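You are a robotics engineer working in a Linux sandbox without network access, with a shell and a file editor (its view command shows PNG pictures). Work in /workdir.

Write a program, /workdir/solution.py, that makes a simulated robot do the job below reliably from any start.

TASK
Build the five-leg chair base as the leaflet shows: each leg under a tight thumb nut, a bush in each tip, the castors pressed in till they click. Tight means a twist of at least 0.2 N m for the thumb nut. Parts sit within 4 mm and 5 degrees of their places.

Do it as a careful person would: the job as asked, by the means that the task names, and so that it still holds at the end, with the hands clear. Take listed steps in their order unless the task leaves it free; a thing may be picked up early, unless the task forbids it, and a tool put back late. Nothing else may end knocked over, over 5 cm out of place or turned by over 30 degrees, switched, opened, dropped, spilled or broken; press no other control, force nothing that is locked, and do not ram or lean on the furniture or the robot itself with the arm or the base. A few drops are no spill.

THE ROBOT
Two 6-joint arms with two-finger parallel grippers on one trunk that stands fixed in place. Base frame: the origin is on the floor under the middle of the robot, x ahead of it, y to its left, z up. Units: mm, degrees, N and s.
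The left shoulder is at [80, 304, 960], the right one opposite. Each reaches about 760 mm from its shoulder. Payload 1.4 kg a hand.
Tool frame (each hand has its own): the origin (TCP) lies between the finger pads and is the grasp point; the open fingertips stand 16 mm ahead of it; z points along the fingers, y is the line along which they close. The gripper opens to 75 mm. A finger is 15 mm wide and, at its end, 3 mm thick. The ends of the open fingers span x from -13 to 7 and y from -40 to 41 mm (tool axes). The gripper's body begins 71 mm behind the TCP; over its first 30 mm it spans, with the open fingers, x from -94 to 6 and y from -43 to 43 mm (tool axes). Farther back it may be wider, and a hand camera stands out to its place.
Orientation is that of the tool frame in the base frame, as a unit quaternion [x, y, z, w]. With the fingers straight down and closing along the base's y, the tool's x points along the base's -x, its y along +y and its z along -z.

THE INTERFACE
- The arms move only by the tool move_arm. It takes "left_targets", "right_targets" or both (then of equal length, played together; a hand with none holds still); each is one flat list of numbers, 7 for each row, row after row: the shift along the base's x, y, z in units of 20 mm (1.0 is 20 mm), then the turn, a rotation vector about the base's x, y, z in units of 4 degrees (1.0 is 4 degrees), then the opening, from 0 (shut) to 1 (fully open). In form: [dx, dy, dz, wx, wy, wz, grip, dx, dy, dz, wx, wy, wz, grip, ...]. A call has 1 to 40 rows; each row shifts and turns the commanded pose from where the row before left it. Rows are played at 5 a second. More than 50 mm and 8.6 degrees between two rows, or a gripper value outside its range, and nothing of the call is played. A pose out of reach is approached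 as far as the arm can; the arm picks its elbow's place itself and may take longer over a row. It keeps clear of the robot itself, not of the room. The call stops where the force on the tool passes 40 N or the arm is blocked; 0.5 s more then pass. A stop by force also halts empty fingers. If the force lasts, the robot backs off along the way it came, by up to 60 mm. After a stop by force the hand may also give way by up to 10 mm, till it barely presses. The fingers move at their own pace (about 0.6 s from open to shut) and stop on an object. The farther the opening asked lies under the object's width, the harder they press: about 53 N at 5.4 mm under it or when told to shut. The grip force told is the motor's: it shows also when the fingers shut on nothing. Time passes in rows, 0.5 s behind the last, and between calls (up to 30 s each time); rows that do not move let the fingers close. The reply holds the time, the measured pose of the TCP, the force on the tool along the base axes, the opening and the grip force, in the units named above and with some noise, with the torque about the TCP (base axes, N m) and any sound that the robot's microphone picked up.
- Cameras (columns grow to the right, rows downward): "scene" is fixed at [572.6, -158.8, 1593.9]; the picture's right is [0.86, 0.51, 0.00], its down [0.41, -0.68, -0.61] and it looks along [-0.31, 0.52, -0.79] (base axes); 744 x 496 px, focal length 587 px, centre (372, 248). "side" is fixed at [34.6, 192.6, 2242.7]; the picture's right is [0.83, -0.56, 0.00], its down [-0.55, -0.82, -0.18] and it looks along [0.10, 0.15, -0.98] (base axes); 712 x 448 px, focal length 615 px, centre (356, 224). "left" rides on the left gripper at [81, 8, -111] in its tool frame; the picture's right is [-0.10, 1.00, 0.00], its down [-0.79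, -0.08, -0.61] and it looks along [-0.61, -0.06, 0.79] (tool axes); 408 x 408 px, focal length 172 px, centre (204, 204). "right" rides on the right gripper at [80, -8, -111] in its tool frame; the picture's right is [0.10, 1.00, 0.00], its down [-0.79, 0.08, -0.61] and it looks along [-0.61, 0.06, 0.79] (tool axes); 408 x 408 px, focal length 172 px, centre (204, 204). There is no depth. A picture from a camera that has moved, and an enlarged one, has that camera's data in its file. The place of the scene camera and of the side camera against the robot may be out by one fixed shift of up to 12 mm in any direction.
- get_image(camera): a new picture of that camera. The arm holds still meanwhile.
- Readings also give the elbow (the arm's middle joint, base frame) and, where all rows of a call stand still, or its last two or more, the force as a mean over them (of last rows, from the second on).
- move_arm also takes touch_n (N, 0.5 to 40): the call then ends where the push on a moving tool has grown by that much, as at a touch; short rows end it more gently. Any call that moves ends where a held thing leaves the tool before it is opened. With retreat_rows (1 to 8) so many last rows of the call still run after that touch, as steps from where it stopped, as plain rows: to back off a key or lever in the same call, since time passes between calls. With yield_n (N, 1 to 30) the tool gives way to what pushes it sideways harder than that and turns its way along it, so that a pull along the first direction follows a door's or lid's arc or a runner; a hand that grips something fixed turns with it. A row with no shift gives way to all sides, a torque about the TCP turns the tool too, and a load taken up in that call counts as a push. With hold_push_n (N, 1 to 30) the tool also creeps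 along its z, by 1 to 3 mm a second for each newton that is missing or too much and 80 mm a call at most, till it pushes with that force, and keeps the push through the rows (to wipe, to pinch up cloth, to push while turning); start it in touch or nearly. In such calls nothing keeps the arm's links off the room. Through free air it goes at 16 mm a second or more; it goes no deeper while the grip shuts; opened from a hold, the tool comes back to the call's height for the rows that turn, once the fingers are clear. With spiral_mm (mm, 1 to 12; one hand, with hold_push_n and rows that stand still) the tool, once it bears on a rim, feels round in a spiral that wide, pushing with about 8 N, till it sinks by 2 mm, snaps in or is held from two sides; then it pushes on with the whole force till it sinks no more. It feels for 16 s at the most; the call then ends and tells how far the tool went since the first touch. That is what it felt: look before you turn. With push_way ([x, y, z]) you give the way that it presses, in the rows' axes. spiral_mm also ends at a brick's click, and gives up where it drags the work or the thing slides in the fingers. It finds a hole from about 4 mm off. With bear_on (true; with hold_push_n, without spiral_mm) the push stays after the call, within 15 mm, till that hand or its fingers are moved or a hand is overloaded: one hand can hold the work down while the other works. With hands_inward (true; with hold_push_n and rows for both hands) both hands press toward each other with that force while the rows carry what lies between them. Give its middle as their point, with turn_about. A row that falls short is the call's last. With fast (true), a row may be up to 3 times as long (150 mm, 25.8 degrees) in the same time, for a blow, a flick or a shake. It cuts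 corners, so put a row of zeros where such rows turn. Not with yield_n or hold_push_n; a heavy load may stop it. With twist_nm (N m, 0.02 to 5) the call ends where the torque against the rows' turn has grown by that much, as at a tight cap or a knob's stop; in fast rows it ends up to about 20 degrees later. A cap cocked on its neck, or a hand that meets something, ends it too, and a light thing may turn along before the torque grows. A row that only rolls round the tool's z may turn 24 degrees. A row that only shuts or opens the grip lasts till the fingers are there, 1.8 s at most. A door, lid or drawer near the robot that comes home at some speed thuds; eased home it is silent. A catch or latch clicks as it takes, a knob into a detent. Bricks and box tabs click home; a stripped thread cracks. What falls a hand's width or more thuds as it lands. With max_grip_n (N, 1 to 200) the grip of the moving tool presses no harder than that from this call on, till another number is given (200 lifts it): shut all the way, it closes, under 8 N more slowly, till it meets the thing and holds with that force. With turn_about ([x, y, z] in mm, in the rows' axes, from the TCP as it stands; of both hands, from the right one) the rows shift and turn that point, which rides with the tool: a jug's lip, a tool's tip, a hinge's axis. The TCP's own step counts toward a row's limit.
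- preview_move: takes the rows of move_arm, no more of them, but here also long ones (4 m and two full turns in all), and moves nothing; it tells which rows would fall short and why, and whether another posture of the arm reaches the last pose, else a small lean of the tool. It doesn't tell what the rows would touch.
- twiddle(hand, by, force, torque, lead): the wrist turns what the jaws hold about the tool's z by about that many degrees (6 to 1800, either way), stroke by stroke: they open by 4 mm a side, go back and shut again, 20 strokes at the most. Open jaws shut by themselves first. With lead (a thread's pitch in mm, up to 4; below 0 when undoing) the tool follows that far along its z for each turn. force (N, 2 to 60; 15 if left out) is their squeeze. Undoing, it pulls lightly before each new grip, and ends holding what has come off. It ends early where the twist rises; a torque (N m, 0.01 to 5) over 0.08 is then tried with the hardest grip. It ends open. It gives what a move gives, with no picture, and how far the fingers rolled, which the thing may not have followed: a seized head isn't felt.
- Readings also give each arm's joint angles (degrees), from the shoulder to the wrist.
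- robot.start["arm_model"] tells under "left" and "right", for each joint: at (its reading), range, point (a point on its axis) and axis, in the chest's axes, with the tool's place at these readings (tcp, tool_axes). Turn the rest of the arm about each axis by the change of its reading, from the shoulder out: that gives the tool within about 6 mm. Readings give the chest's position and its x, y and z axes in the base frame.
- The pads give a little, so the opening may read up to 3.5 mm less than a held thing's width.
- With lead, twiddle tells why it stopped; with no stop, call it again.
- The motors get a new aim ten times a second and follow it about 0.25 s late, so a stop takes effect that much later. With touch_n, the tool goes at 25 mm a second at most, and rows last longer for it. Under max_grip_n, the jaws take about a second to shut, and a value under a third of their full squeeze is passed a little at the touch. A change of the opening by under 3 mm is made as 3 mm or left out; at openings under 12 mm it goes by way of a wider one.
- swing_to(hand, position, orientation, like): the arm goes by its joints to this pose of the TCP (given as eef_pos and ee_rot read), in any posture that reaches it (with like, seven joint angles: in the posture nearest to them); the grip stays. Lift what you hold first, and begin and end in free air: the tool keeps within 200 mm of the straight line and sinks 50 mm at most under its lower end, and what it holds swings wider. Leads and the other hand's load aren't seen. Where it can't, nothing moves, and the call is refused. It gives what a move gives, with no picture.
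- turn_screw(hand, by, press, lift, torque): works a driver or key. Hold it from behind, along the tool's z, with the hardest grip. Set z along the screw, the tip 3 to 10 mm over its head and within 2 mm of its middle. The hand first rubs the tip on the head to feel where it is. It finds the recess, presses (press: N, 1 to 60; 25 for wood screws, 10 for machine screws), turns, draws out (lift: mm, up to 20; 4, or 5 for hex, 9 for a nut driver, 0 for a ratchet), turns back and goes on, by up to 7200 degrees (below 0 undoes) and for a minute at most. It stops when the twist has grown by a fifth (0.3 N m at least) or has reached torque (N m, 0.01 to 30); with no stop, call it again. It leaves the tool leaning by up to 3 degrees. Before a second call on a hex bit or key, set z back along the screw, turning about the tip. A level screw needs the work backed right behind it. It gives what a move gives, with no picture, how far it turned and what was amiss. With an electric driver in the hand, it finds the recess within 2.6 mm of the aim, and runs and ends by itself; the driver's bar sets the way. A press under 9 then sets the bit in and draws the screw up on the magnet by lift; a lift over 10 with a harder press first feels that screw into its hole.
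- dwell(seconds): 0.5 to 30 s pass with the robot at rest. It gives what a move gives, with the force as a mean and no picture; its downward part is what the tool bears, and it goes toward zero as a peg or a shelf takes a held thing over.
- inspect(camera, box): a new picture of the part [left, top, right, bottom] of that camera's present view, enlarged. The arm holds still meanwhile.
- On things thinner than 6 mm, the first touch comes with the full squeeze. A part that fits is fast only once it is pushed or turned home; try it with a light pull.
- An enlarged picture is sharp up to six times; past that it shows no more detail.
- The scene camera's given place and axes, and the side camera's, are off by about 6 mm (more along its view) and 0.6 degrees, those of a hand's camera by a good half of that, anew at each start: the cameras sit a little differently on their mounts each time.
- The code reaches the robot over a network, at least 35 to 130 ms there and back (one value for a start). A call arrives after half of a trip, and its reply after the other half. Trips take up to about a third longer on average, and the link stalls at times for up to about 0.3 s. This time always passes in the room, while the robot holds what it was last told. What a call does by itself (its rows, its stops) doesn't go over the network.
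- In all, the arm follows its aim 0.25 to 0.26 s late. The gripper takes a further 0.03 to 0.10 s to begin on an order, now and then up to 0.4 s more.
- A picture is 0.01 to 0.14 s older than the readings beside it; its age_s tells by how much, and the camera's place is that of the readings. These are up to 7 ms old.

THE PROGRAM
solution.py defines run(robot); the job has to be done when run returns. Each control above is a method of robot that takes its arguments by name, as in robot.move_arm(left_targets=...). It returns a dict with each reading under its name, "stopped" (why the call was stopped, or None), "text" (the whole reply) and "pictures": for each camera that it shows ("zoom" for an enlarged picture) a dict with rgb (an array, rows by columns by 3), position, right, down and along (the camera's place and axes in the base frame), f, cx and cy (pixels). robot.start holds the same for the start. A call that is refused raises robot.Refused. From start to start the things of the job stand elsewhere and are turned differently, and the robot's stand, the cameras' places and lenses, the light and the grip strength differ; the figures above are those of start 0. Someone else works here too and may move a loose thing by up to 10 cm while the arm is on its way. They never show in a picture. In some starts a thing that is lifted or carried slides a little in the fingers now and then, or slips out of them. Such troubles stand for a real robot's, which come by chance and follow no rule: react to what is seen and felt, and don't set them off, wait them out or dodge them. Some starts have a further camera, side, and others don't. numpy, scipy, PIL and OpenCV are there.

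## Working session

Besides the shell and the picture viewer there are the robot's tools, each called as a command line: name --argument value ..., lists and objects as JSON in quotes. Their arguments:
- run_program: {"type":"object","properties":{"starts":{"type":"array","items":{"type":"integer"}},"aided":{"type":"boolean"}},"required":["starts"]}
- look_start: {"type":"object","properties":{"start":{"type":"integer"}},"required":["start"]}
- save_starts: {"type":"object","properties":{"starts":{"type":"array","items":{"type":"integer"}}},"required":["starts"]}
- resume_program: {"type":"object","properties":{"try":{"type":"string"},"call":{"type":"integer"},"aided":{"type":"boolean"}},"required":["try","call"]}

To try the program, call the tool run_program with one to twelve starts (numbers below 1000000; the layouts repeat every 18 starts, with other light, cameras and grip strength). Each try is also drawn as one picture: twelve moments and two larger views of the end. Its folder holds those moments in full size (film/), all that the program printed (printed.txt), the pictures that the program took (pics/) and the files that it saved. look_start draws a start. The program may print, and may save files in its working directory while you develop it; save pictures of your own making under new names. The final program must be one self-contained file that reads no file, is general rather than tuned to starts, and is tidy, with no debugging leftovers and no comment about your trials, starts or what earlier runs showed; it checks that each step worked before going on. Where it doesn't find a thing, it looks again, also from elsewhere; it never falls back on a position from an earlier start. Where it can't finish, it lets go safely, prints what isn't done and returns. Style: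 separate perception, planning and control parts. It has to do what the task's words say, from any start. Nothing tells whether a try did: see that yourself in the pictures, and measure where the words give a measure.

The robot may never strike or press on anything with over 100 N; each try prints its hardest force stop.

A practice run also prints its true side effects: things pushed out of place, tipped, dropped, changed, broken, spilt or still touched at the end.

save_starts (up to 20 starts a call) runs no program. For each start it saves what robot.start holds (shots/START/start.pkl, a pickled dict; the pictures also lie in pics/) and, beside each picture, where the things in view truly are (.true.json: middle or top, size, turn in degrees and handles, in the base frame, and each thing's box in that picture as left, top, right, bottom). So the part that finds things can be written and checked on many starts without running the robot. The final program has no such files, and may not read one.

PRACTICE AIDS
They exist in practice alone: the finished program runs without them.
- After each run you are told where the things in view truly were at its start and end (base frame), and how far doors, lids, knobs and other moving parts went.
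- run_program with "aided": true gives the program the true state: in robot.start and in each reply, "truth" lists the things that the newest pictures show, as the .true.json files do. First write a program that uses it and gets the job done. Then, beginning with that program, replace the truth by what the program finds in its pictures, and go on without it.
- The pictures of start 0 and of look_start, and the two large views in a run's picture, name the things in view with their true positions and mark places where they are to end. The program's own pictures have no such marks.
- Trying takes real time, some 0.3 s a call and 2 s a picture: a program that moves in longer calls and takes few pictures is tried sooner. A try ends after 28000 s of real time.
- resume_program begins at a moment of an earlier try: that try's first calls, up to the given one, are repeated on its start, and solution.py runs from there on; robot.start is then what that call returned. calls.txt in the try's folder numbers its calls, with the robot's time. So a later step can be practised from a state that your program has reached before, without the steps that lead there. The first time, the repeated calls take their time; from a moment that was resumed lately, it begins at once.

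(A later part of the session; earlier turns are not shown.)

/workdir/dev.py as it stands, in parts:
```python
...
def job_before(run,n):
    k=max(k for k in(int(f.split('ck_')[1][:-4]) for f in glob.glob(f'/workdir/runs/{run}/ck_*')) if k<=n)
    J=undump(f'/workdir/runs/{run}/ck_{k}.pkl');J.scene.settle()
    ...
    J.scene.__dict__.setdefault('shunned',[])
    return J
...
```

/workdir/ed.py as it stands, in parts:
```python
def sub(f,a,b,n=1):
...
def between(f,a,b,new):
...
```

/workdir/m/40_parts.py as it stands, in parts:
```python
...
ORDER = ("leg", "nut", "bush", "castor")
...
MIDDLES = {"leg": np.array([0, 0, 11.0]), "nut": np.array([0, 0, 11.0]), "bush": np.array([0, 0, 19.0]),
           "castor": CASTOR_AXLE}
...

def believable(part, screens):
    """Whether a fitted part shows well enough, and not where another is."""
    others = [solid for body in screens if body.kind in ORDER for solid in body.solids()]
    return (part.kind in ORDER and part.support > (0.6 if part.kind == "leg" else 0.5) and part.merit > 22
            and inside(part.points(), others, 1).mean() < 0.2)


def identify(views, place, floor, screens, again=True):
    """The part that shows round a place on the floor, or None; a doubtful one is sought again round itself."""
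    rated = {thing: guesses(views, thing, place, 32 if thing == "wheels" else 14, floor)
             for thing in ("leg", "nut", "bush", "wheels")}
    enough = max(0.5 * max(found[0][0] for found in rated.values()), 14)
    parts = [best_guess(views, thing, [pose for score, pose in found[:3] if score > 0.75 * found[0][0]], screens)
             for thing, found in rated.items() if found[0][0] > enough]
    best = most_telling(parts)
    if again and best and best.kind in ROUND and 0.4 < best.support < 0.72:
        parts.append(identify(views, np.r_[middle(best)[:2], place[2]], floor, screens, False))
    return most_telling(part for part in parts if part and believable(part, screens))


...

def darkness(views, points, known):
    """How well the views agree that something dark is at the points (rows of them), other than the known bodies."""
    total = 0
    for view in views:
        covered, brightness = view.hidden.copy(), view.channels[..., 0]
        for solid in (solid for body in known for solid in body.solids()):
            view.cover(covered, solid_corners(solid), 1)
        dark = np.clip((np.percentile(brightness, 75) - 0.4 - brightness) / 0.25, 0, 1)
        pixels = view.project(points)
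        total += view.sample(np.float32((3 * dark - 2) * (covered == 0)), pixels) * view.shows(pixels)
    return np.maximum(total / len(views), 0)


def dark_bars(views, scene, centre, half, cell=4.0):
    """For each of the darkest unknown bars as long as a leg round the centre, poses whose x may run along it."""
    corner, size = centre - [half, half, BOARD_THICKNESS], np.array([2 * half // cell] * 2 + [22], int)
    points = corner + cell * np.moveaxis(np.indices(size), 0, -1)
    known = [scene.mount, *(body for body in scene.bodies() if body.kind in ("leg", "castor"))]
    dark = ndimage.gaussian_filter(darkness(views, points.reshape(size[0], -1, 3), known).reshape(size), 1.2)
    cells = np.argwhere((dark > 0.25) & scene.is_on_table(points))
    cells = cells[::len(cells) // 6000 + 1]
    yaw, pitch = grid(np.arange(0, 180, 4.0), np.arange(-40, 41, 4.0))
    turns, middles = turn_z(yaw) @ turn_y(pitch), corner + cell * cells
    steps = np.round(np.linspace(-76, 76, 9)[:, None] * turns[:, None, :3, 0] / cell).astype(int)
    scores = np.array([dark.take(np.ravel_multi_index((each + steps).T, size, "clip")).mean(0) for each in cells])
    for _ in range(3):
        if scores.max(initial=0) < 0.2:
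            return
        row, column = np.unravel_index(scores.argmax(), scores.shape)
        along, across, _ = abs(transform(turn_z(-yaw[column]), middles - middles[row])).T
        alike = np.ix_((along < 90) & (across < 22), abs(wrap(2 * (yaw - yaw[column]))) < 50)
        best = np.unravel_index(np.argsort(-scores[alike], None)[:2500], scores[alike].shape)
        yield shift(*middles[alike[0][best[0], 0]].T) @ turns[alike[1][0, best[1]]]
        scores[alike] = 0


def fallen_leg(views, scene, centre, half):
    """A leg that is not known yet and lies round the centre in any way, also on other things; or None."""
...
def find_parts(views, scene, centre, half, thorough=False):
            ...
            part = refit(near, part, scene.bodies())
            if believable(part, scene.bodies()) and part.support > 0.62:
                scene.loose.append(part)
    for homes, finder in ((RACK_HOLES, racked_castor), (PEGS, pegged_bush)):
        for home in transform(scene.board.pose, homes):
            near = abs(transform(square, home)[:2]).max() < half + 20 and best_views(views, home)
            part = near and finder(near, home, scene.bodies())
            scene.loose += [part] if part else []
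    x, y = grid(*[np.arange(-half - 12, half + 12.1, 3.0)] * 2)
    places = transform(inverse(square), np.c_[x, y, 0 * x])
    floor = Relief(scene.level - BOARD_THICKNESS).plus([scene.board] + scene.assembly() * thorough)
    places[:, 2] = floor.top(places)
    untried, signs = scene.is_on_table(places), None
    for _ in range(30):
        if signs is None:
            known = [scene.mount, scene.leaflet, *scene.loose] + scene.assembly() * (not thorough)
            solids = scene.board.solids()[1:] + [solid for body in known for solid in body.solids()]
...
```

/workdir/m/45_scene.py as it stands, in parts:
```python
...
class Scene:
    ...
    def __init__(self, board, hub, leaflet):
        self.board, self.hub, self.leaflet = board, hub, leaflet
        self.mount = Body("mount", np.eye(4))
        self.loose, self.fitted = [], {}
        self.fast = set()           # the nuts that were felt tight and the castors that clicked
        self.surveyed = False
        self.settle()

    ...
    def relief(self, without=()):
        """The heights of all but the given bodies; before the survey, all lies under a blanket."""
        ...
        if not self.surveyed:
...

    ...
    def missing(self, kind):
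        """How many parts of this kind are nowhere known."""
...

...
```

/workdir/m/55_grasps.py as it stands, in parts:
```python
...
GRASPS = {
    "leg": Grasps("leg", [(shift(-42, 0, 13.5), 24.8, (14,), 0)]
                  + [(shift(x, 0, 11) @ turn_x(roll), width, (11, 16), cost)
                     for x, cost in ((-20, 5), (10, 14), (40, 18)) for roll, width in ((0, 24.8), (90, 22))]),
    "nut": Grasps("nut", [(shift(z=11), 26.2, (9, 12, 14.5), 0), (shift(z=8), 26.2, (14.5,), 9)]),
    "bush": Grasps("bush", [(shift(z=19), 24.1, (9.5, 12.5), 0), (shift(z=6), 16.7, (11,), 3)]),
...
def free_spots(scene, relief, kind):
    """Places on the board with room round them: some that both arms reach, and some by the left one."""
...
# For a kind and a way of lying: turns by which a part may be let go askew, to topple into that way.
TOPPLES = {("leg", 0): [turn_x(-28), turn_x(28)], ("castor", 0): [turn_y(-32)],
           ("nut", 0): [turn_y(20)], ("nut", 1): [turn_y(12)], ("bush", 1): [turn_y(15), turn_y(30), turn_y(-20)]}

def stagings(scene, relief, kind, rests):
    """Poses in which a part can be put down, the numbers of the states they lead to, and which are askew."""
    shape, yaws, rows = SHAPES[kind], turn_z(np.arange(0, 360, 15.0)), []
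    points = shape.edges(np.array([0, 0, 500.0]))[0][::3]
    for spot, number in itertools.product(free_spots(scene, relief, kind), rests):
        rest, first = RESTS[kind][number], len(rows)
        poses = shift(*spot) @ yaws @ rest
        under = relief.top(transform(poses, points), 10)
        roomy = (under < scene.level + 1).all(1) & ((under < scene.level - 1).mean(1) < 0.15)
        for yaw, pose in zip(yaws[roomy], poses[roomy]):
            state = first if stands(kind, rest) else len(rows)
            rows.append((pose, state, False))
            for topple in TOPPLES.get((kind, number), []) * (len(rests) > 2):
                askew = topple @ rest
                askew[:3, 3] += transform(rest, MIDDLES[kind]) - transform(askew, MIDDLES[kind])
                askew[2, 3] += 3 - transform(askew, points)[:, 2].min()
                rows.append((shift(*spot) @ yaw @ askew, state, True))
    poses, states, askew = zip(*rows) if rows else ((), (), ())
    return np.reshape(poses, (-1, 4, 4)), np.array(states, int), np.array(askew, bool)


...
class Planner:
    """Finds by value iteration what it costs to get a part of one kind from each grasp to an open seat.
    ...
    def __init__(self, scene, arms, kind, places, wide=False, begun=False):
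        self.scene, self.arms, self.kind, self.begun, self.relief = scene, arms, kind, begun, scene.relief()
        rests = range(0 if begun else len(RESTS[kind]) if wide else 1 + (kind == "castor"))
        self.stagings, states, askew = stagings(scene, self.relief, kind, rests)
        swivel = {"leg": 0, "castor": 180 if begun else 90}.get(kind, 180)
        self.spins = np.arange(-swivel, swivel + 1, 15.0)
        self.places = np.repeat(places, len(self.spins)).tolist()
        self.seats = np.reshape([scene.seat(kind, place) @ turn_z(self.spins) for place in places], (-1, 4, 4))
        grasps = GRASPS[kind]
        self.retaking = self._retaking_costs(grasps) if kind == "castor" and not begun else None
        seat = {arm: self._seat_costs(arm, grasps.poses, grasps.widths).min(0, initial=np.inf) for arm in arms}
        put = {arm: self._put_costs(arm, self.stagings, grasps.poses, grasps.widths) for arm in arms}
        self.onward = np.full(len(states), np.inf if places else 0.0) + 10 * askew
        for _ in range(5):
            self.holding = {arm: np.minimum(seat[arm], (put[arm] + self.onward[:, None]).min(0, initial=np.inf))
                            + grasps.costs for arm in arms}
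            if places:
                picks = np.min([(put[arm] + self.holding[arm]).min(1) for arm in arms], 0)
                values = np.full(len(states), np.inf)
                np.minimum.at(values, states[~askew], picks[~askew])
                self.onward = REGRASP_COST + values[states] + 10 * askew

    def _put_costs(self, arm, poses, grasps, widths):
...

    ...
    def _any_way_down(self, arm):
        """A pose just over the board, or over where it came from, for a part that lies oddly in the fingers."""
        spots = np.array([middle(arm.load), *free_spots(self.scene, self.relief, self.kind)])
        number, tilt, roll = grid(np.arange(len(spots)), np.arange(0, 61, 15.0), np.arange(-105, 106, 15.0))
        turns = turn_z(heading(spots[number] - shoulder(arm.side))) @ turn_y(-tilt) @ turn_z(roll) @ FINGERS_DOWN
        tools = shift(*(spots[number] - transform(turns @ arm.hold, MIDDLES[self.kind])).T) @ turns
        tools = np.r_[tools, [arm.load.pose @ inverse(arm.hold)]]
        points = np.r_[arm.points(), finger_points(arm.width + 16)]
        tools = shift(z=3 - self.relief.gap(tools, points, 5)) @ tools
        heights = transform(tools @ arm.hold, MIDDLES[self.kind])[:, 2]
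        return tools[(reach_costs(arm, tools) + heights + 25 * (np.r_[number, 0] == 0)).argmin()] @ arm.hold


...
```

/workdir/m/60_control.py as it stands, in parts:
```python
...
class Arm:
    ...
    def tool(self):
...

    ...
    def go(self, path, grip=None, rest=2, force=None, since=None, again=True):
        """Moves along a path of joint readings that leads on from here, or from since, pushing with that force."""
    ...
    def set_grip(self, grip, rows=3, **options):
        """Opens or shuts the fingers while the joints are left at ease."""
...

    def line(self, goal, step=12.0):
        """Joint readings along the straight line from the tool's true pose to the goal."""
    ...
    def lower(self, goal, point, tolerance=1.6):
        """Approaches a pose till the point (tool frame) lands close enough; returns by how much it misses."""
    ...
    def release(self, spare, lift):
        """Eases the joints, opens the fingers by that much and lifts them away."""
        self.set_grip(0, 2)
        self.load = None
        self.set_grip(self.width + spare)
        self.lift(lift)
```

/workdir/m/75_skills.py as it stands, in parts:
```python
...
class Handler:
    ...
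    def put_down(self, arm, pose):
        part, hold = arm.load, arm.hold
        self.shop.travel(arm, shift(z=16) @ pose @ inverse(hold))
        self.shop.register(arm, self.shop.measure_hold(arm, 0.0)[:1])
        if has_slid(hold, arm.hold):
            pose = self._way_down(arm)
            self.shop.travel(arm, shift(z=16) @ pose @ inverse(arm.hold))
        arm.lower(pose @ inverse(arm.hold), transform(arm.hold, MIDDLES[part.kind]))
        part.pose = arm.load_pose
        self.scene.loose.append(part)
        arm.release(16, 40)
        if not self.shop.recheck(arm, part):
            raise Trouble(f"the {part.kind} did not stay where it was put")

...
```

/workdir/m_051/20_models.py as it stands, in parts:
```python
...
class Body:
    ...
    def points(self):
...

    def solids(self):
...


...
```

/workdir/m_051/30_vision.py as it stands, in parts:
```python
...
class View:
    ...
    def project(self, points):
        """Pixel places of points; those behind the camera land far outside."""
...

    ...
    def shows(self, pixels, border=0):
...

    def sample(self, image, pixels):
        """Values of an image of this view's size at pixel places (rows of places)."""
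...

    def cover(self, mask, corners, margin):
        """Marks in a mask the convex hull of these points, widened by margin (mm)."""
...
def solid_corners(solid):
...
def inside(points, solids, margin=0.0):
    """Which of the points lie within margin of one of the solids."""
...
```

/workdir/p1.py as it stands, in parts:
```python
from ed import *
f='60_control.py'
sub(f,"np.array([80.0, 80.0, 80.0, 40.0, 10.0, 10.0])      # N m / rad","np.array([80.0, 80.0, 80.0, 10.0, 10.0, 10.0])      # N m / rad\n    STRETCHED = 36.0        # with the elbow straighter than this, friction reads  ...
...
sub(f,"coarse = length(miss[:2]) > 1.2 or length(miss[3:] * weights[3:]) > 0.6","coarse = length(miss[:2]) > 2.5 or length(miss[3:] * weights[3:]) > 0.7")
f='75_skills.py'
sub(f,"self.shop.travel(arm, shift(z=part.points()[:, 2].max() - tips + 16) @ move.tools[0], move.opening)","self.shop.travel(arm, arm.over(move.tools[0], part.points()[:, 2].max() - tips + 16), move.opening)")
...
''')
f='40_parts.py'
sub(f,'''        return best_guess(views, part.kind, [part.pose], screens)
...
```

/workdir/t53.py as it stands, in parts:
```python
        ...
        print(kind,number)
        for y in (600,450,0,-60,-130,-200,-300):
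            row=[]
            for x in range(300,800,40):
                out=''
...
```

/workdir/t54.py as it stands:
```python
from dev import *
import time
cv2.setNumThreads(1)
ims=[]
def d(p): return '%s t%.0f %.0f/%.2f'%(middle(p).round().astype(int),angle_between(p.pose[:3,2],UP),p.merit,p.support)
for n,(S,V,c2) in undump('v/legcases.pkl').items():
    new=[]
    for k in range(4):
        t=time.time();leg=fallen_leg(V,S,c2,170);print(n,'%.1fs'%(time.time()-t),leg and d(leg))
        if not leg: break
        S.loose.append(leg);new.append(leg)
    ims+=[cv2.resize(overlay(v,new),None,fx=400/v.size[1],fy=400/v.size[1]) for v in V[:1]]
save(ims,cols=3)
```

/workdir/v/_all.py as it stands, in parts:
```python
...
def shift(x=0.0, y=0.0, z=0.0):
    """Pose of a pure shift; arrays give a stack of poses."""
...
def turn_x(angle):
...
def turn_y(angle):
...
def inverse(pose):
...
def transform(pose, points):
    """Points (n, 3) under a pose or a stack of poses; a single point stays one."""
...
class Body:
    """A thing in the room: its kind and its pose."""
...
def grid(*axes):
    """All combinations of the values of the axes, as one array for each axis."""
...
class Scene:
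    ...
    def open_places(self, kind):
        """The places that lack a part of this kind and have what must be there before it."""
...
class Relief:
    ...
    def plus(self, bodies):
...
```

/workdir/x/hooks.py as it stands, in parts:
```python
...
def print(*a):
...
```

View /workdir/v/a.png

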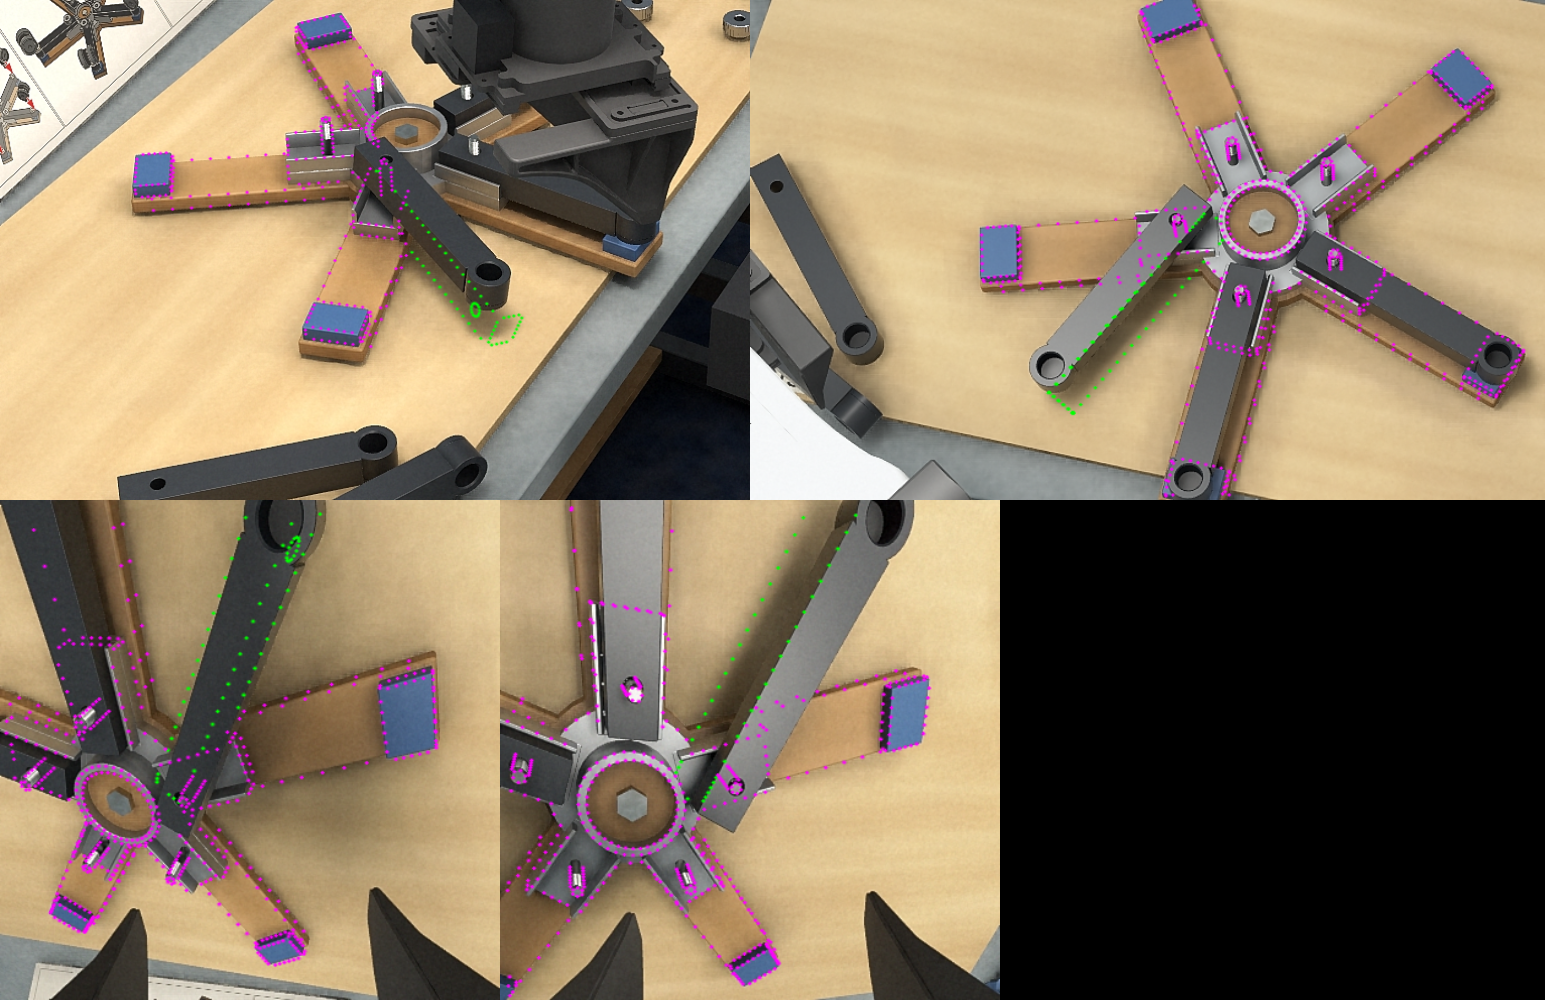

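```bash
cd /workdir; cat > e4.py <<'EOF'
from ed import *
between('40_parts.py','def darkness(','def dark_bars(','''def darkness(views, points, known):
    """How well the views agree that a grey or black thing, not a known one, is at the points (rows of them)."""
    total = 0
    for view in views:
        covered = view.hidden.copy()
        for solid in (solid for body in known for solid in body.solids()):
            view.cover(covered, solid_corners(solid), 1)
        darker, greyer = np.moveaxis(np.percentile(view.channels, 80, (0, 1)) - view.channels, -1, 0)
        votes = (2.3 + 0.7 * np.clip((darker - 0.35) / 0.25, 0, 1)) * np.clip((greyer - 0.18) / 0.15, 0, 1) - 2
        pixels = view.project(points)
        total += view.sample(np.float32(votes * (covered == 0)), pixels) * view.shows(pixels)
    return np.maximum(total / len(views), 0)


''')
sub('40_parts.py','''    cells = np.argwhere((dark > 0.25)''','''    dark = np.pad(dark[1:-1, 1:-1, 1:-1], 1)
    cells = np.argwhere((dark > 0.25)''')
between('40_parts.py','def believable(','def identify(','''def believable(part, screens):
    """Whether a fitted part shows well enough, and not where another thing is."""
    others = [solid for body in screens if body.kind != "board" for solid in body.solids()]
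    least_support, least_merit = (0.6, 45) if part.kind == "leg" else (0.5, 22)
    return (part.kind in ORDER and part.support > least_support and part.merit > least_merit
            and inside(part.points(), others, 1).mean() < 0.2)


''')
EOF
python e4.py; python t54.py; cat v/map.txt; grep -n -A14 "^def inside" m/30_vision.py; grep -n -A32 "^def hub_shape" m/20_models.py
```

```text
230 5.0s [543 584 755] t0 139/0.88
230 4.2s [458 534 769] t10 134/0.82
230 5.4s None
240 3.7s [543 584 756] t0 138/0.88
240 3.6s [457 534 770] t10 134/0.83
240 8.0s None
293 4.1s [439 397 799] t5 126/0.83
293 3.2s [466 538 768] t11 111/0.91
293 8.5s None
303 3.9s [439 397 799] t5 125/0.86
303 3.0s [466 538 769] t10 107/0.87
303 5.5s None
444 4.5s [458 546 768] t12 120/0.80
444 2.1s [326 572 752] t2 97/0.71
444 5.8s None
454 3.7s [457 547 769] t13 109/0.72
454 4.3s None
677 3.0s [457 548 753] t1 125/0.84
677 2.8s [401 365 790] t6 104/0.76
677 2.2s [384 529 754] t0 157/0.89
677 7.2s None
687 3.5s [457 548 754] t1 131/0.85
687 2.5s [384 529 754] t0 142/0.92
687 2.6s [401 365 789] t6 138/0.86
687 5.6s None
822 3.0s [400 366 791] t6 84/0.65
822 6.8s None
board [491.31 180.2  748.82] 0.05409872595137881
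nut 0
  y  600  0 0 0 0 0 1 1 1 1 1 D D X
  y  450  0 0 0 0 0 0 0 1 1 1 1 3 D
  y    0  0 0 . 0 0 0 1 1 1 1 3 . .
  y  -60  0 0 0 0 0 1 1 1 1 1 2 . .
  y -130  0 0 0 . . 1 1 1 1 1 2 D D
  y -200  1 1 1 1 1 1 1 1 1 1 1 3 D
  y -300  1 1 1 1 1 1 1 1 1 1 1 1 D
nut 1
  y  600  3322 3322 3322 3322 3322 3322 3322 3422 3432 4733 6D3D DDDD XXXX
  y  450  2222 2222 2222 2222 3222 3222 3322 3322 3322 3323 3523 6D3D DDDD
  y    0  3232 3322 .... 3332 3222 3222 3222 3222 4423 4524 5D3D .... ....
  y  -60  2232 2222 2222 2222 3222 3222 3222 3322 3423 4723 5D34 .... ....
  y -130  2233 2222 2222 ..2. 3... 3223 3222 3423 3322 3424 4535 DDDD DDDD
  y -200  2132 2122 2121 2111 3121 3221 3221 3321 3321 3422 4534 5D44 DDDD
  y -300  2232 2232 2332 2322 3322 3322 3322 3322 3322 3422 4424 5D34 DDDD
nut 2
  y  600  5 5 5 5 5 5 5 5 5 5 D D X
  y  450  5 5 5 5 5 5 5 5 5 5 5 D D
  y    0  5 5 . 5 5 5 5 5 5 5 7 . .
  y  -60  5 5 5 5 5 5 5 5 5 5 7 . .
  y -130  5 4 5 . . 5 4 5 4 6 6 D D
  y -200  4 4 4 4 4 3 3 4 4 4 6 D D
  y -300  5 5 5 5 5 5 5 5 5 6 6 6 D
castor 0
  y  600  1111 1111 1111 1111 1111 1111 1111 1221 1342 2222 2325 .DDD XXXX
  y  450  0011 0011 0011 0011 1011 1111 1111 1111 1211 1210 2224 .423 47D6
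  y    0  1110 .... .... ...2 1111 1111 1111 1211 1412 2312 34.3 .... ....
  y  -60  1111 1110 1111 1111 1011 1011 1111 1111 1412 1222 23.6 .... ....
  y -130  .... 1111 .... .... .... .... 1111 .... 1311 ..1. 2325 .633 DDD.
  y -200  1011 1011 1011 1010 1010 1110 1110 1110 1410 1510 .325 .523 4DDD
  y -300  .11. .11. .11. .11. .11. .11. .11. .11. .11. .21. 131. 2523 4746
castor 1
  y  600  3334 2344 2344 3344 3344 3344 3344 3344 3344 3344 3456 DD.D XXXX
  y  450  4343 3343 3333 4443 3444 3344 4344 3344 3344 3444 3444 35.5 D77D
  y    0  .344 .... .... ...4 3444 3444 3444 3.44 3544 3544 .555 .... ....
  y  -60  4433 3434 3443 3443 3443 3444 3444 3444 4444 4444 .555 .... ....
  y -130  .... 4333 .... .... .... .... 4244 .... 4344 .... 4445 5..5 D.DD
  y -200  4222 4132 4132 4142 4142 3144 3144 3144 3344 3444 45.4 45.5 DDDD
  y -300  ..33 ..3. ..3. ..4. ..4. ..4. ..4. ..4. ..4. ..4. 4.4. 4445 5666
castor 2
  y  600  3343 3444 3444 3444 3444 3554 5554 5555 5555 5655 5654 D.DD XXXX
  y  450  3433 3433 3333 3433 3443 3443 4443 4543 5543 5543 5543 5.54 DD76
  y    0  3434 .... .... .443 3443 4433 5543 5543 5553 5543 655. .... ....
  y  -60  3334 3333 3433 3433 3433 3433 5543 5543 5543 5543 566. .... ....
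  y -130  .... 33.3 .... .... .... .... 44.3 .... 55.3 .... 5553 5.54 DDDD
  y -200  3334 3334 3434 3433 3433 3443 4443 4443 5553 5553 5.53 5.54 D875
  y -300  3334 .334 .334 .434 .433 .433 .443 .443 .553 .553 .553 5553 6664
castor 3
  y  600  4433 4433 4434 4434 4434 4434 5435 5435 5445 5565 5445 DDD. XXXX
  y  450  3444 3444 3433 3334 3344 3334 4334 4335 5335 5355 5355 545. DDD7
  y    0  4434 .... .... 434. 4334 4434 4435 4335 4345 4355 5.55 .... ....
  y  -60  3443 3333 3334 4334 4334 3334 3335 4335 5355 5355 5456 .... ....
  y -130  .... .433 .... .... .... .... .334 .... .335 .... 5356 636. DDDD
  y -200  3433 3433 3434 3334 3334 3334 3334 4335 5345 5355 5355 535. D6D8
  y -300  34.3 34.. 34.. 34.. 33.. 33.. 33.. 33.. 53.. 53.. 535. 535. 6467
leg 0
  y  600  0.0. 0.0. 0.0. 0.0. 0.0. 0.1. 0.1. 0.2. 0.1. 1.3. 1.4. .... X.X.
  y  450  0000 0000 0.0. 0.0. 0000 0000 0000 0001 0111 0011 1122 .D.X .X.X
  y    0  .000 .... .... ...0 00.0 0000 0.0. 0.1. 1113 .2.3 .D.. .... ....
  y  -60  0000 0.0. 0.0. 000. 0000 0.0. 0100 1.1. 1113 .... .3.. .... ....
  y -130  .100 0.0. .... .... .... .... 1.0. .... 1.1. ..2. 12.. .... ....
  y -200  1110 1100 1100 1100 1100 1100 1100 1100 1311 1114 .2.2 .D.D .D.X
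  y -300  ..1. ..1. ..0. ..0. ..0. ..0. ..0. ..0. ..1. 1.1. 1.2. 1D3D 2D4D
leg 1
  y  600  X.X. X.X. X.X. X.X. X.X. X.X. D.D. D.D. D.D. D.D. X.X. .... X...
  y  450  XXXX XXXX X.XX X.X. XXXX XXXX XXXX XXXX DDDD DDDD DDDD .D.X .X.X
  y    0  .XXX .... .... X..X XX.X XXXX D.D. D.D. DDDD .D.D .D.. .... ....
  y  -60  XXXX X.X. X.X. X.X. XXXX X.XX XXXX D.DD DDDD .... .D.. .... ....
  y -130  .X.X X.X. .... .... .... .... X.X. .... D.D. ..X. DD.. .... ....
  y -200  XXXX XXXX XXXX XXXX XXXX XXXX XXXX XXXX DDDD DDDD .D.D .D.D .D.X
  y -300  ..X. ..X. ..X. ..X. ..X. ..X. ..X. ..X. ..D. D.D. D.DX DDDD XDXD
leg 2
  y  600  X.X. X.X. X.X. X.X. X.X. X.X. D.D. D.D. D.D. D.D. X.X. .... X.X.
  y  450  XXXX XXXX X.X. X.X. XXXX XXXX XXXX XXXX DDDD DDDD DDDD .D.X .X.X
  y    0  .XXX .... .... ...X XX.X XXXX D.D. D.D. DDDD .D.D .D.. .... ....
  y  -60  XXXX X.X. X.X. XXX. XXXX X.X. XXXX D.D. DDDD .... .D.. .... ....
  y -130  .XXX X.X. .... .... .... .... X.X. .... D.D. ..D. DD.. .... ....
  y -200  XXXX XXXX XXXX XXXX XXXX XXXX XXXX XXXX DDDD DDDD .D.D .D.D .D.X
  y -300  ..X. ..X. ..X. ..X. ..X. ..X. ..X. ..X. ..D. D.D. D.D. DDDD XDXD
leg 3
  y  600  X.X. X.X. X.X. X.X. X.X. X.X. D.D. D.D. D.D. D.D. X.X. .... X...
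  y  450  XXXX XXXX X.XX X.X. XXXX XXXX XXXX XXXX DDDD DDDD DDDD .D.X .X.X
  y    0  .XXX .... .... X..X XX.X XXXX D.D. D.D. DDDD .D.D .D.. .... ....
  y  -60  XXXX X.X. X.X. X.X. XXXX X.X. XXXX D.DD DDDD ...D .D.. .... ....
  y -130  .X.X X.X. .... .... .... .... X.X. .... D.D. ..X. DD.. .... ....
  y -200  XXXX XXXX XXXX XXXX XXXX XXXX XXXX XXXX DDDD DDDD .D.D .D.D .D.X
  y -300  ..X. ..X. ..X. ..X. ..X. ..X. ..X. ..X. ..D. D.D. D.DX DDDD XDXD
147:def inside(points, solids, margin=0.0):
148-    """Which of the points lie within margin of one of the solids."""
149-    result = np.zeros(points.shape[:-1], bool)
150-    for pose, half, is_round in solids:
151-        local = (points - pose[:3, 3]) @ pose[:3, :3]
152-        result |= (abs(local) < half + margin).all(-1) & (length(local[..., :2]) * is_round < half[0] + margin)
153-    return result
154-
155-
156-def blocked(points, eye, solids):
157-    """Which of the points lie behind or inside one of the solids, seen from eye."""
158-    result = np.zeros(len(points), bool)
159-    rays = eye - points
160-    sights = unit(rays)
161-    for pose, half, is_round in solids:
111:def hub_shape():
112-    """The hub on its star-shaped jig; the origin lies under its middle."""
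113-    shape = Shape()
114-    for k in range(5):
115-        shape.frame = turn_z(72 * k)
116-        shape.block((30, 200), (-22, 22), (4, 15))
117-        shape.box((172.4, 197.7), (-18.7, 18.7), (15, 25.5), (5, 6, 2))
118-        shape.block((30, 87.5), (-16.6, 16.6), (15, CHANNEL_FLOOR))
119-        for z in (15, CHANNEL_FLOOR):
120-            shape.line([87.5, -16.6, z], [87.5, 16.6, z], 5)
121-        for side in (-1, 1):
122-            shape.block((34, 87.5), sorted((13.1 * side, 16.6 * side)), (CHANNEL_FLOOR, 38))
123-            for z in (4.3, 15):
124-                shape.line([50, 21.9 * side, z], [200, 21.9 * side, z], 10)
125-            shape.line([45, 16.6 * side, 15], [87.5, 16.6 * side, 15], 5)
126-            shape.line([34, 16.6 * side, 38], [87.5, 16.6 * side, 38], 7)
127-            shape.line([87.5, 16.6 * side, 15], [87.5, 16.6 * side, 38], 3)
128-        shape.rod(STUD_RADIUS, (CHANNEL_FLOOR, STUD_TOP - 1), 3.9)
129-        shape.outline(STUD_RADIUS, (CHANNEL_FLOOR, STUD_TOP - 2), 3.9, 7)
130-        shape.circle(STUD_RADIUS, STUD_TOP, 2.95, 6)
131-        shape.circle(0, CHANNEL_FLOOR - 0.3, 46, 3, (22, 50))
132-    shape.frame = np.eye(4)
133-    shape.rod(0, (0, 15), 56)
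134-    shape.rod(0, (15, CHANNEL_FLOOR), 46)
135-    shape.rod(0, (CHANNEL_FLOOR, 47.4), 29.5)
136-    shape.circles(0, [(47.4, 29.5, 36), (47.4, 25.2, 36)])
137-    return shape
138-
139-
140-def leg_shape():
141-    """A leg along x with the socket at +x; the origin is under its middle."""
142-    shape = Shape()
143-    shape.block((-83.5, LEG_SOCKET), (-12.4, 12.4), (0, LEG_HEIGHT))
```

View /workdir/v/a.png

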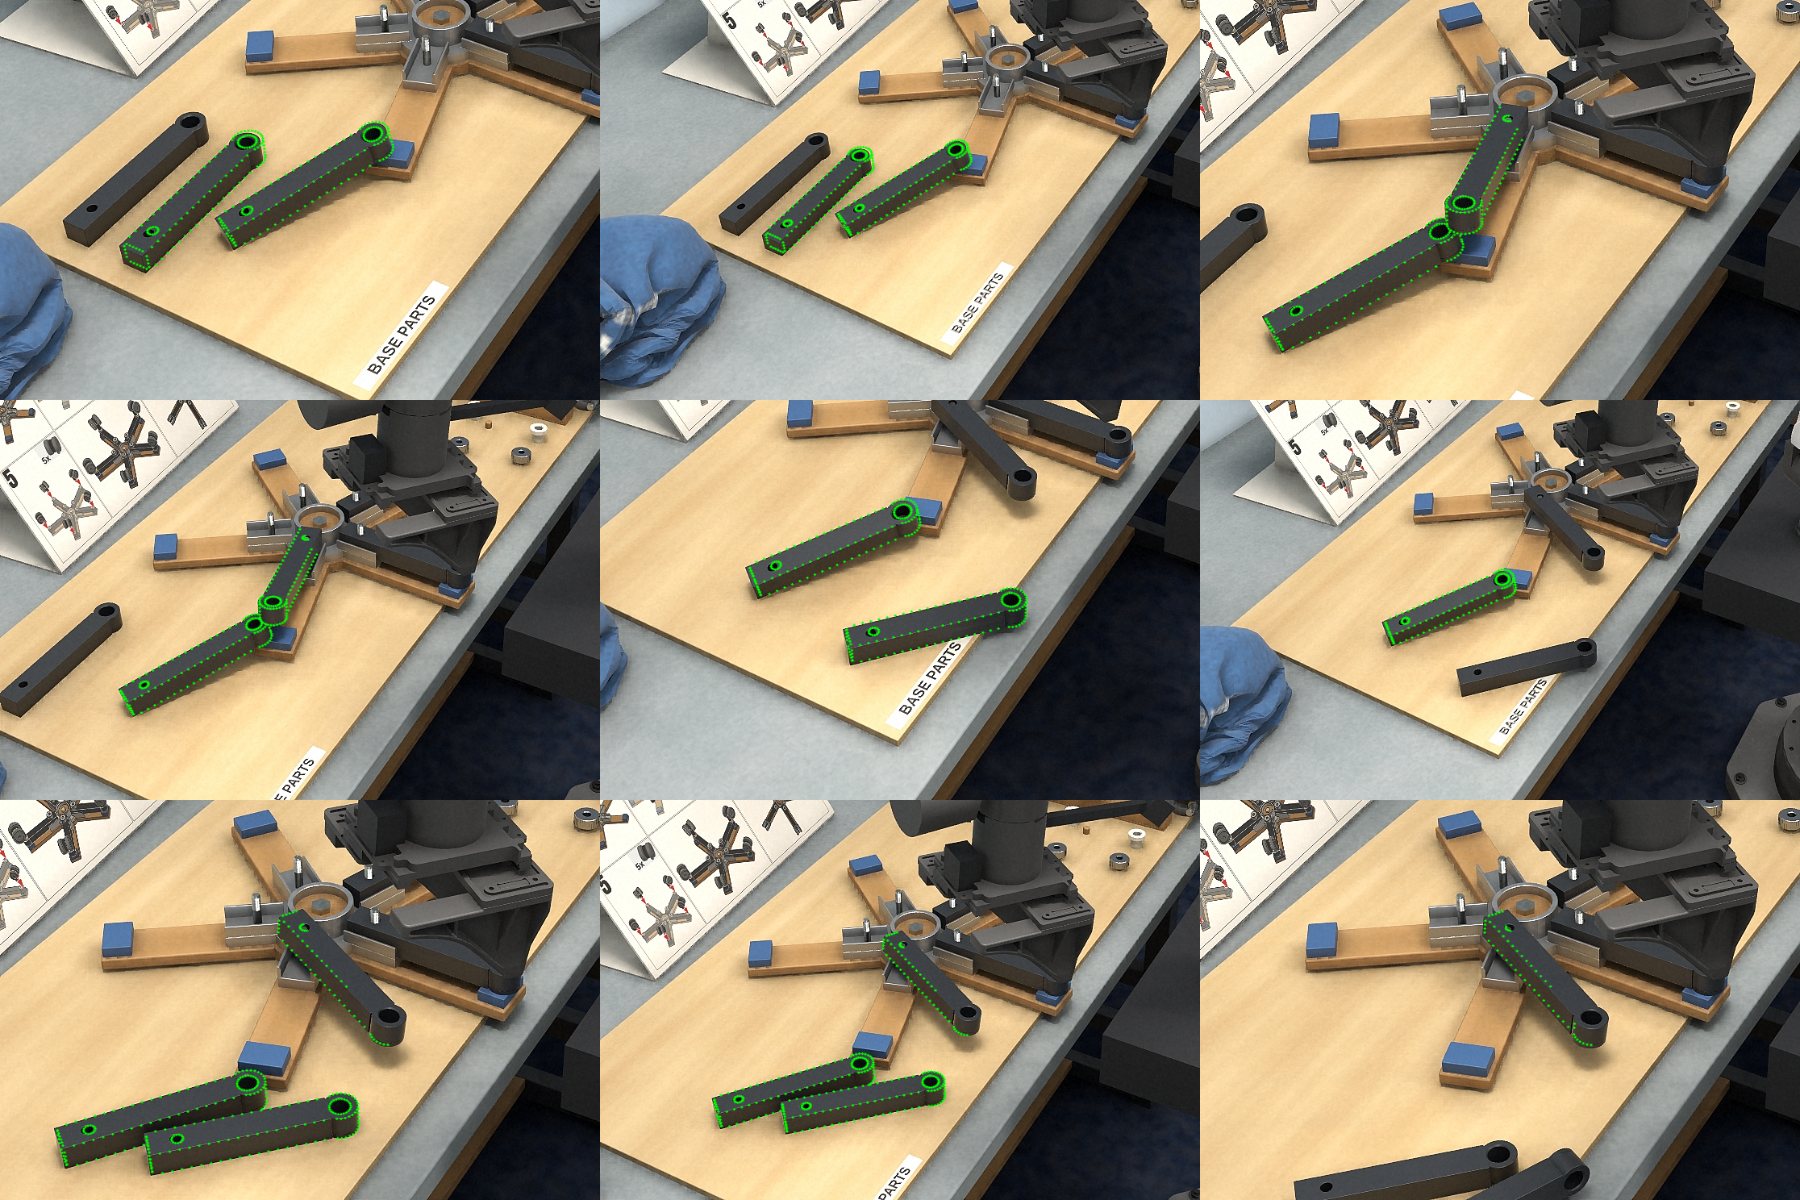

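```bash
cd /workdir; cat > t52.py <<'EOF'
from dev import *
import time
J=job_before('051_start80',801);S=J.scene;S.loose=[];S.fitted={}
t=time.time()
pl=Planner(S,J.arms,'leg',S.open_places('leg'),True);print(time.time()-t)
G=GRASPS['leg'];print(len(G.poses))
st,states,askew=stagings(S,pl.relief,'leg',range(4))
roll=np.round(np.degrees(np.arctan2(st[:,2,1],st[:,2,2])))
for r in np.unique(roll):
    m=roll==r;put=np.min([pl._put_costs(a,st[m],G.poses,G.widths) for a in J.arms],0)
    ok=np.isfinite(put).any(0)
    print(r,m.sum(),'onward',np.sort(pl.onward[m])[:3],'grasps',ok.sum(),'by closing/tool z:',sorted({(int(round(abs(g[2,1]))),int(np.sign(round(g[1,2],1))),int(np.sign(round(g[2,2],1)))) for g in G.poses[ok]}))
print(sorted({(int(round(abs(g[2,1]))),int(np.sign(round(g[1,2],1))),int(np.sign(round(g[2,2],1)))) for g in G.poses}))
EOF
python t52.py; for m in m_033 m_034 m_044; do grep -n -A3 '"leg": Grasps' $m/55_grasps.py; grep -n "tools\[:, 2, 2\] <" $m/55_grasps.py; done
```

```text
2.3087637424468994
707
-90.0 86 onward [inf inf inf] grasps 112 by closing/tool z: [(1, 1, 0)]
-28.0 90 onward [22. 22. 22.] grasps 121 by closing/tool z: [(0, 0, -1)]
0.0 90 onward [12. 12. 12.] grasps 121 by closing/tool z: [(0, 0, -1)]
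28.0 90 onward [22. 22. 22.] grasps 113 by closing/tool z: [(0, 0, -1)]
90.0 86 onward [inf inf inf] grasps 114 by closing/tool z: [(1, -1, 0)]
180.0 89 onward [inf inf inf] grasps 120 by closing/tool z: [(0, 0, 1)]
[(0, 0, -1), (0, 0, 0), (0, 0, 1), (1, -1, 0), (1, 0, 0), (1, 1, 0)]
29:    "leg": Grasps("leg", [(shift(x, 0, 11) @ turn_x(roll), width, (11, 16), cost)
30-                          for x, cost in ((-22, 0), (10, 0.5), (40, 2)) for roll, width in ((0, 24.9), (90, 22))]),
31-    "nut": Grasps("nut", [(shift(z=10.5), 25.6, (9, 12, 14.5), 0)]),
32-    "bush": Grasps("bush", [(shift(z=18.9), 24.1, (9.5, 12.5), 0), (shift(z=6), 16.9, (11,), 3)]),
74:    near = np.flatnonzero((tools[:, 2, 2] < -0.37) & (length(tools[:, :3, 3] - shoulder(arm.side)) < 790))
30:    "leg": Grasps("leg", [(shift(-42, 0, 13.5), 24.8, (14,), 0)]
31-                  + [(shift(x, 0, 11) @ turn_x(roll), width, (11, 16), cost)
32-                     for x, cost in ((-20, 5), (10, 14), (40, 18)) for roll, width in ((0, 24.8), (90, 22))]),
33-    "nut": Grasps("nut", [(shift(z=11), 26.2, (9, 12, 14.5), 0)]),
74:    near = np.flatnonzero((tools[:, 2, 2] < -0.37) & (length(tools[:, :3, 3] - shoulder(arm.side)) < 790))
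30:    "leg": Grasps("leg", [(shift(-42, 0, 13.5), 24.8, (14,), 0)]
31-                  + [(shift(x, 0, 11) @ turn_x(roll), width, (11, 16), cost)
32-                     for x, cost in ((-20, 5), (10, 14), (40, 18)) for roll, width in ((0, 24.8), (90, 22))]),
33-    "nut": Grasps("nut", [(shift(z=11), 26.2, (9, 12, 14.5), 0)]),
75:    near = np.flatnonzero((tools[:, 2, 2] < -0.37) & (length(tools[:, :3, 3] - shoulder(arm.side)) < 790))
```

```bash
cd /workdir; cat > e4.py <<'EOF'
from ed import *
sub('55_grasps.py','''TOPPLES = {("leg", 0): [turn_x(-28), turn_x(28)], ("castor", 0): [turn_y(-32)],
''','''TOPPLES = {**{("leg", way): [turn_x(-28), turn_x(28)] for way in (0, 1, 3)}, ("castor", 0): [turn_y(-32)],
''')
sub('55_grasps.py','''askew[2, 3] += 3 - transform''','''askew[2, 3] += (8 if kind == "leg" else 3) - transform''')
sub('55_grasps.py','''        self.stagings, states, askew = stagings(scene, self.relief, kind, rests)
''','''        self.crowded = self.relief.plus(scene.shunned)
        self.stagings, states, askew = stagings(scene, self.crowded, kind, rests)
''')
sub('55_grasps.py','*free_spots(self.scene, self.relief, self.kind)','*free_spots(self.scene, self.crowded, self.kind)')
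sub('45_scene.py','''        self.surveyed = False
''','''        self.shunned = []           # parts as they were to be put down where something unseen was in the way
        self.surveyed = False
''')
sub('75_skills.py','''        arm.lower(pose @ inverse(arm.hold), transform(arm.hold, MIDDLES[part.kind]))
        part.pose''','''        self.scene.shunned.append(Body(part.kind, pose))
        arm.lower(pose @ inverse(arm.hold), transform(arm.hold, MIDDLES[part.kind]))
        self.scene.shunned.pop()
        part.pose''')
sub('60_control.py','''and lifts them away."""
        self.set_grip(0, 2)
        self.load = None
        self.set_grip(self.width + spare)
''','''and lifts them away, backing out if one is underneath."""
        self.set_grip(0, 2)
        self.load = None
        self.set_grip(self.width + spare)
        if abs(self.tool[2, 1]) > 0.6:
            self.go(self.line(self.tool @ shift(z=-26), 5))
''')
sub('40_parts.py','''    x, y = grid(*[np.arange(-half - 12''','''    while scene.surveyed and scene.missing("leg") > 0 and (leg := fallen_leg(views, scene, centre, half)):
        scene.loose.append(leg)
    x, y = grid(*[np.arange(-half - 12''')
EOF
python e4.py; python t52.py; sed -i 's/for y in (600,450,0,-60,-130,-200,-300)/for y in (560,450,0,-200)/; s/range(300,800,40)/range(340,760,80)/' t53.py; time python t53.py leg
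```

```text
4.190737247467041
707
-118.0 86 onward [52.36 52.36 52.36] grasps 203 by closing/tool z: [(0, 0, 1), (1, 1, 0)]
-90.0 86 onward [42.36 42.36 42.36] grasps 112 by closing/tool z: [(1, 1, 0)]
-62.0 86 onward [52.36 52.36 52.36] grasps 200 by closing/tool z: [(0, 0, -1), (1, 1, 0)]
-28.0 90 onward [22. 22. 22.] grasps 201 by closing/tool z: [(0, 0, -1), (1, 1, 0)]
0.0 90 onward [12. 12. 12.] grasps 121 by closing/tool z: [(0, 0, -1)]
28.0 90 onward [22. 22. 22.] grasps 199 by closing/tool z: [(0, 0, -1), (1, -1, 0)]
62.0 86 onward [52.25 52.25 52.25] grasps 198 by closing/tool z: [(0, 0, -1), (1, -1, 0)]
90.0 86 onward [42.25 42.25 42.25] grasps 114 by closing/tool z: [(1, -1, 0)]
118.0 86 onward [52.25 52.25 52.25] grasps 197 by closing/tool z: [(0, 0, 1), (1, -1, 0)]
180.0 89 onward [67.41 67.41 67.41] grasps 120 by closing/tool z: [(0, 0, 1)]
[(0, 0, -1), (0, 0, 0), (0, 0, 1), (1, -1, 0), (1, 0, 0), (1, 1, 0)]
board [491.31 180.2  748.82] 0.05409872595137881
leg 0
  y  560  0000 0000 0000 0011 1133 .X.X
  y  450  0000 0.0. 0000 0001 0011 .D.X
  y    0  .... ...0 0000 0.1. .2.3 ....
  y -200  1100 1100 1100 1100 1114 .D.D
leg 1
  y  560  3333 3333 3333 3444 4466 .X.X
  y  450  3333 3.3. 3333 3333 3354 .D.X
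  y    0  .... 3..3 3333 3.4. .5.6 ....
  y -200  4343 4444 4444 4444 4558 .D.a
leg 2
  y  560  5555 5555 5555 5677 6889 .X.X
  y  450  5555 5.5. 5555 5566 6677 .D.X
  y    0  .... ...5 5555 6.6. .8.8 ....
  y -200  6665 6666 6666 6666 677a .D.D
leg 3
  y  560  3333 3333 3333 3444 4466 .X.X
  y  450  3333 3.3. 3333 3333 3354 .D.X
  y    0  .... 3..3 3333 3.4. .5.6 ....
  y -200  4343 4444 4444 4444 4557 .D.8
real	0m12.978s
user	0m12.826s
sys	0m0.340s
```

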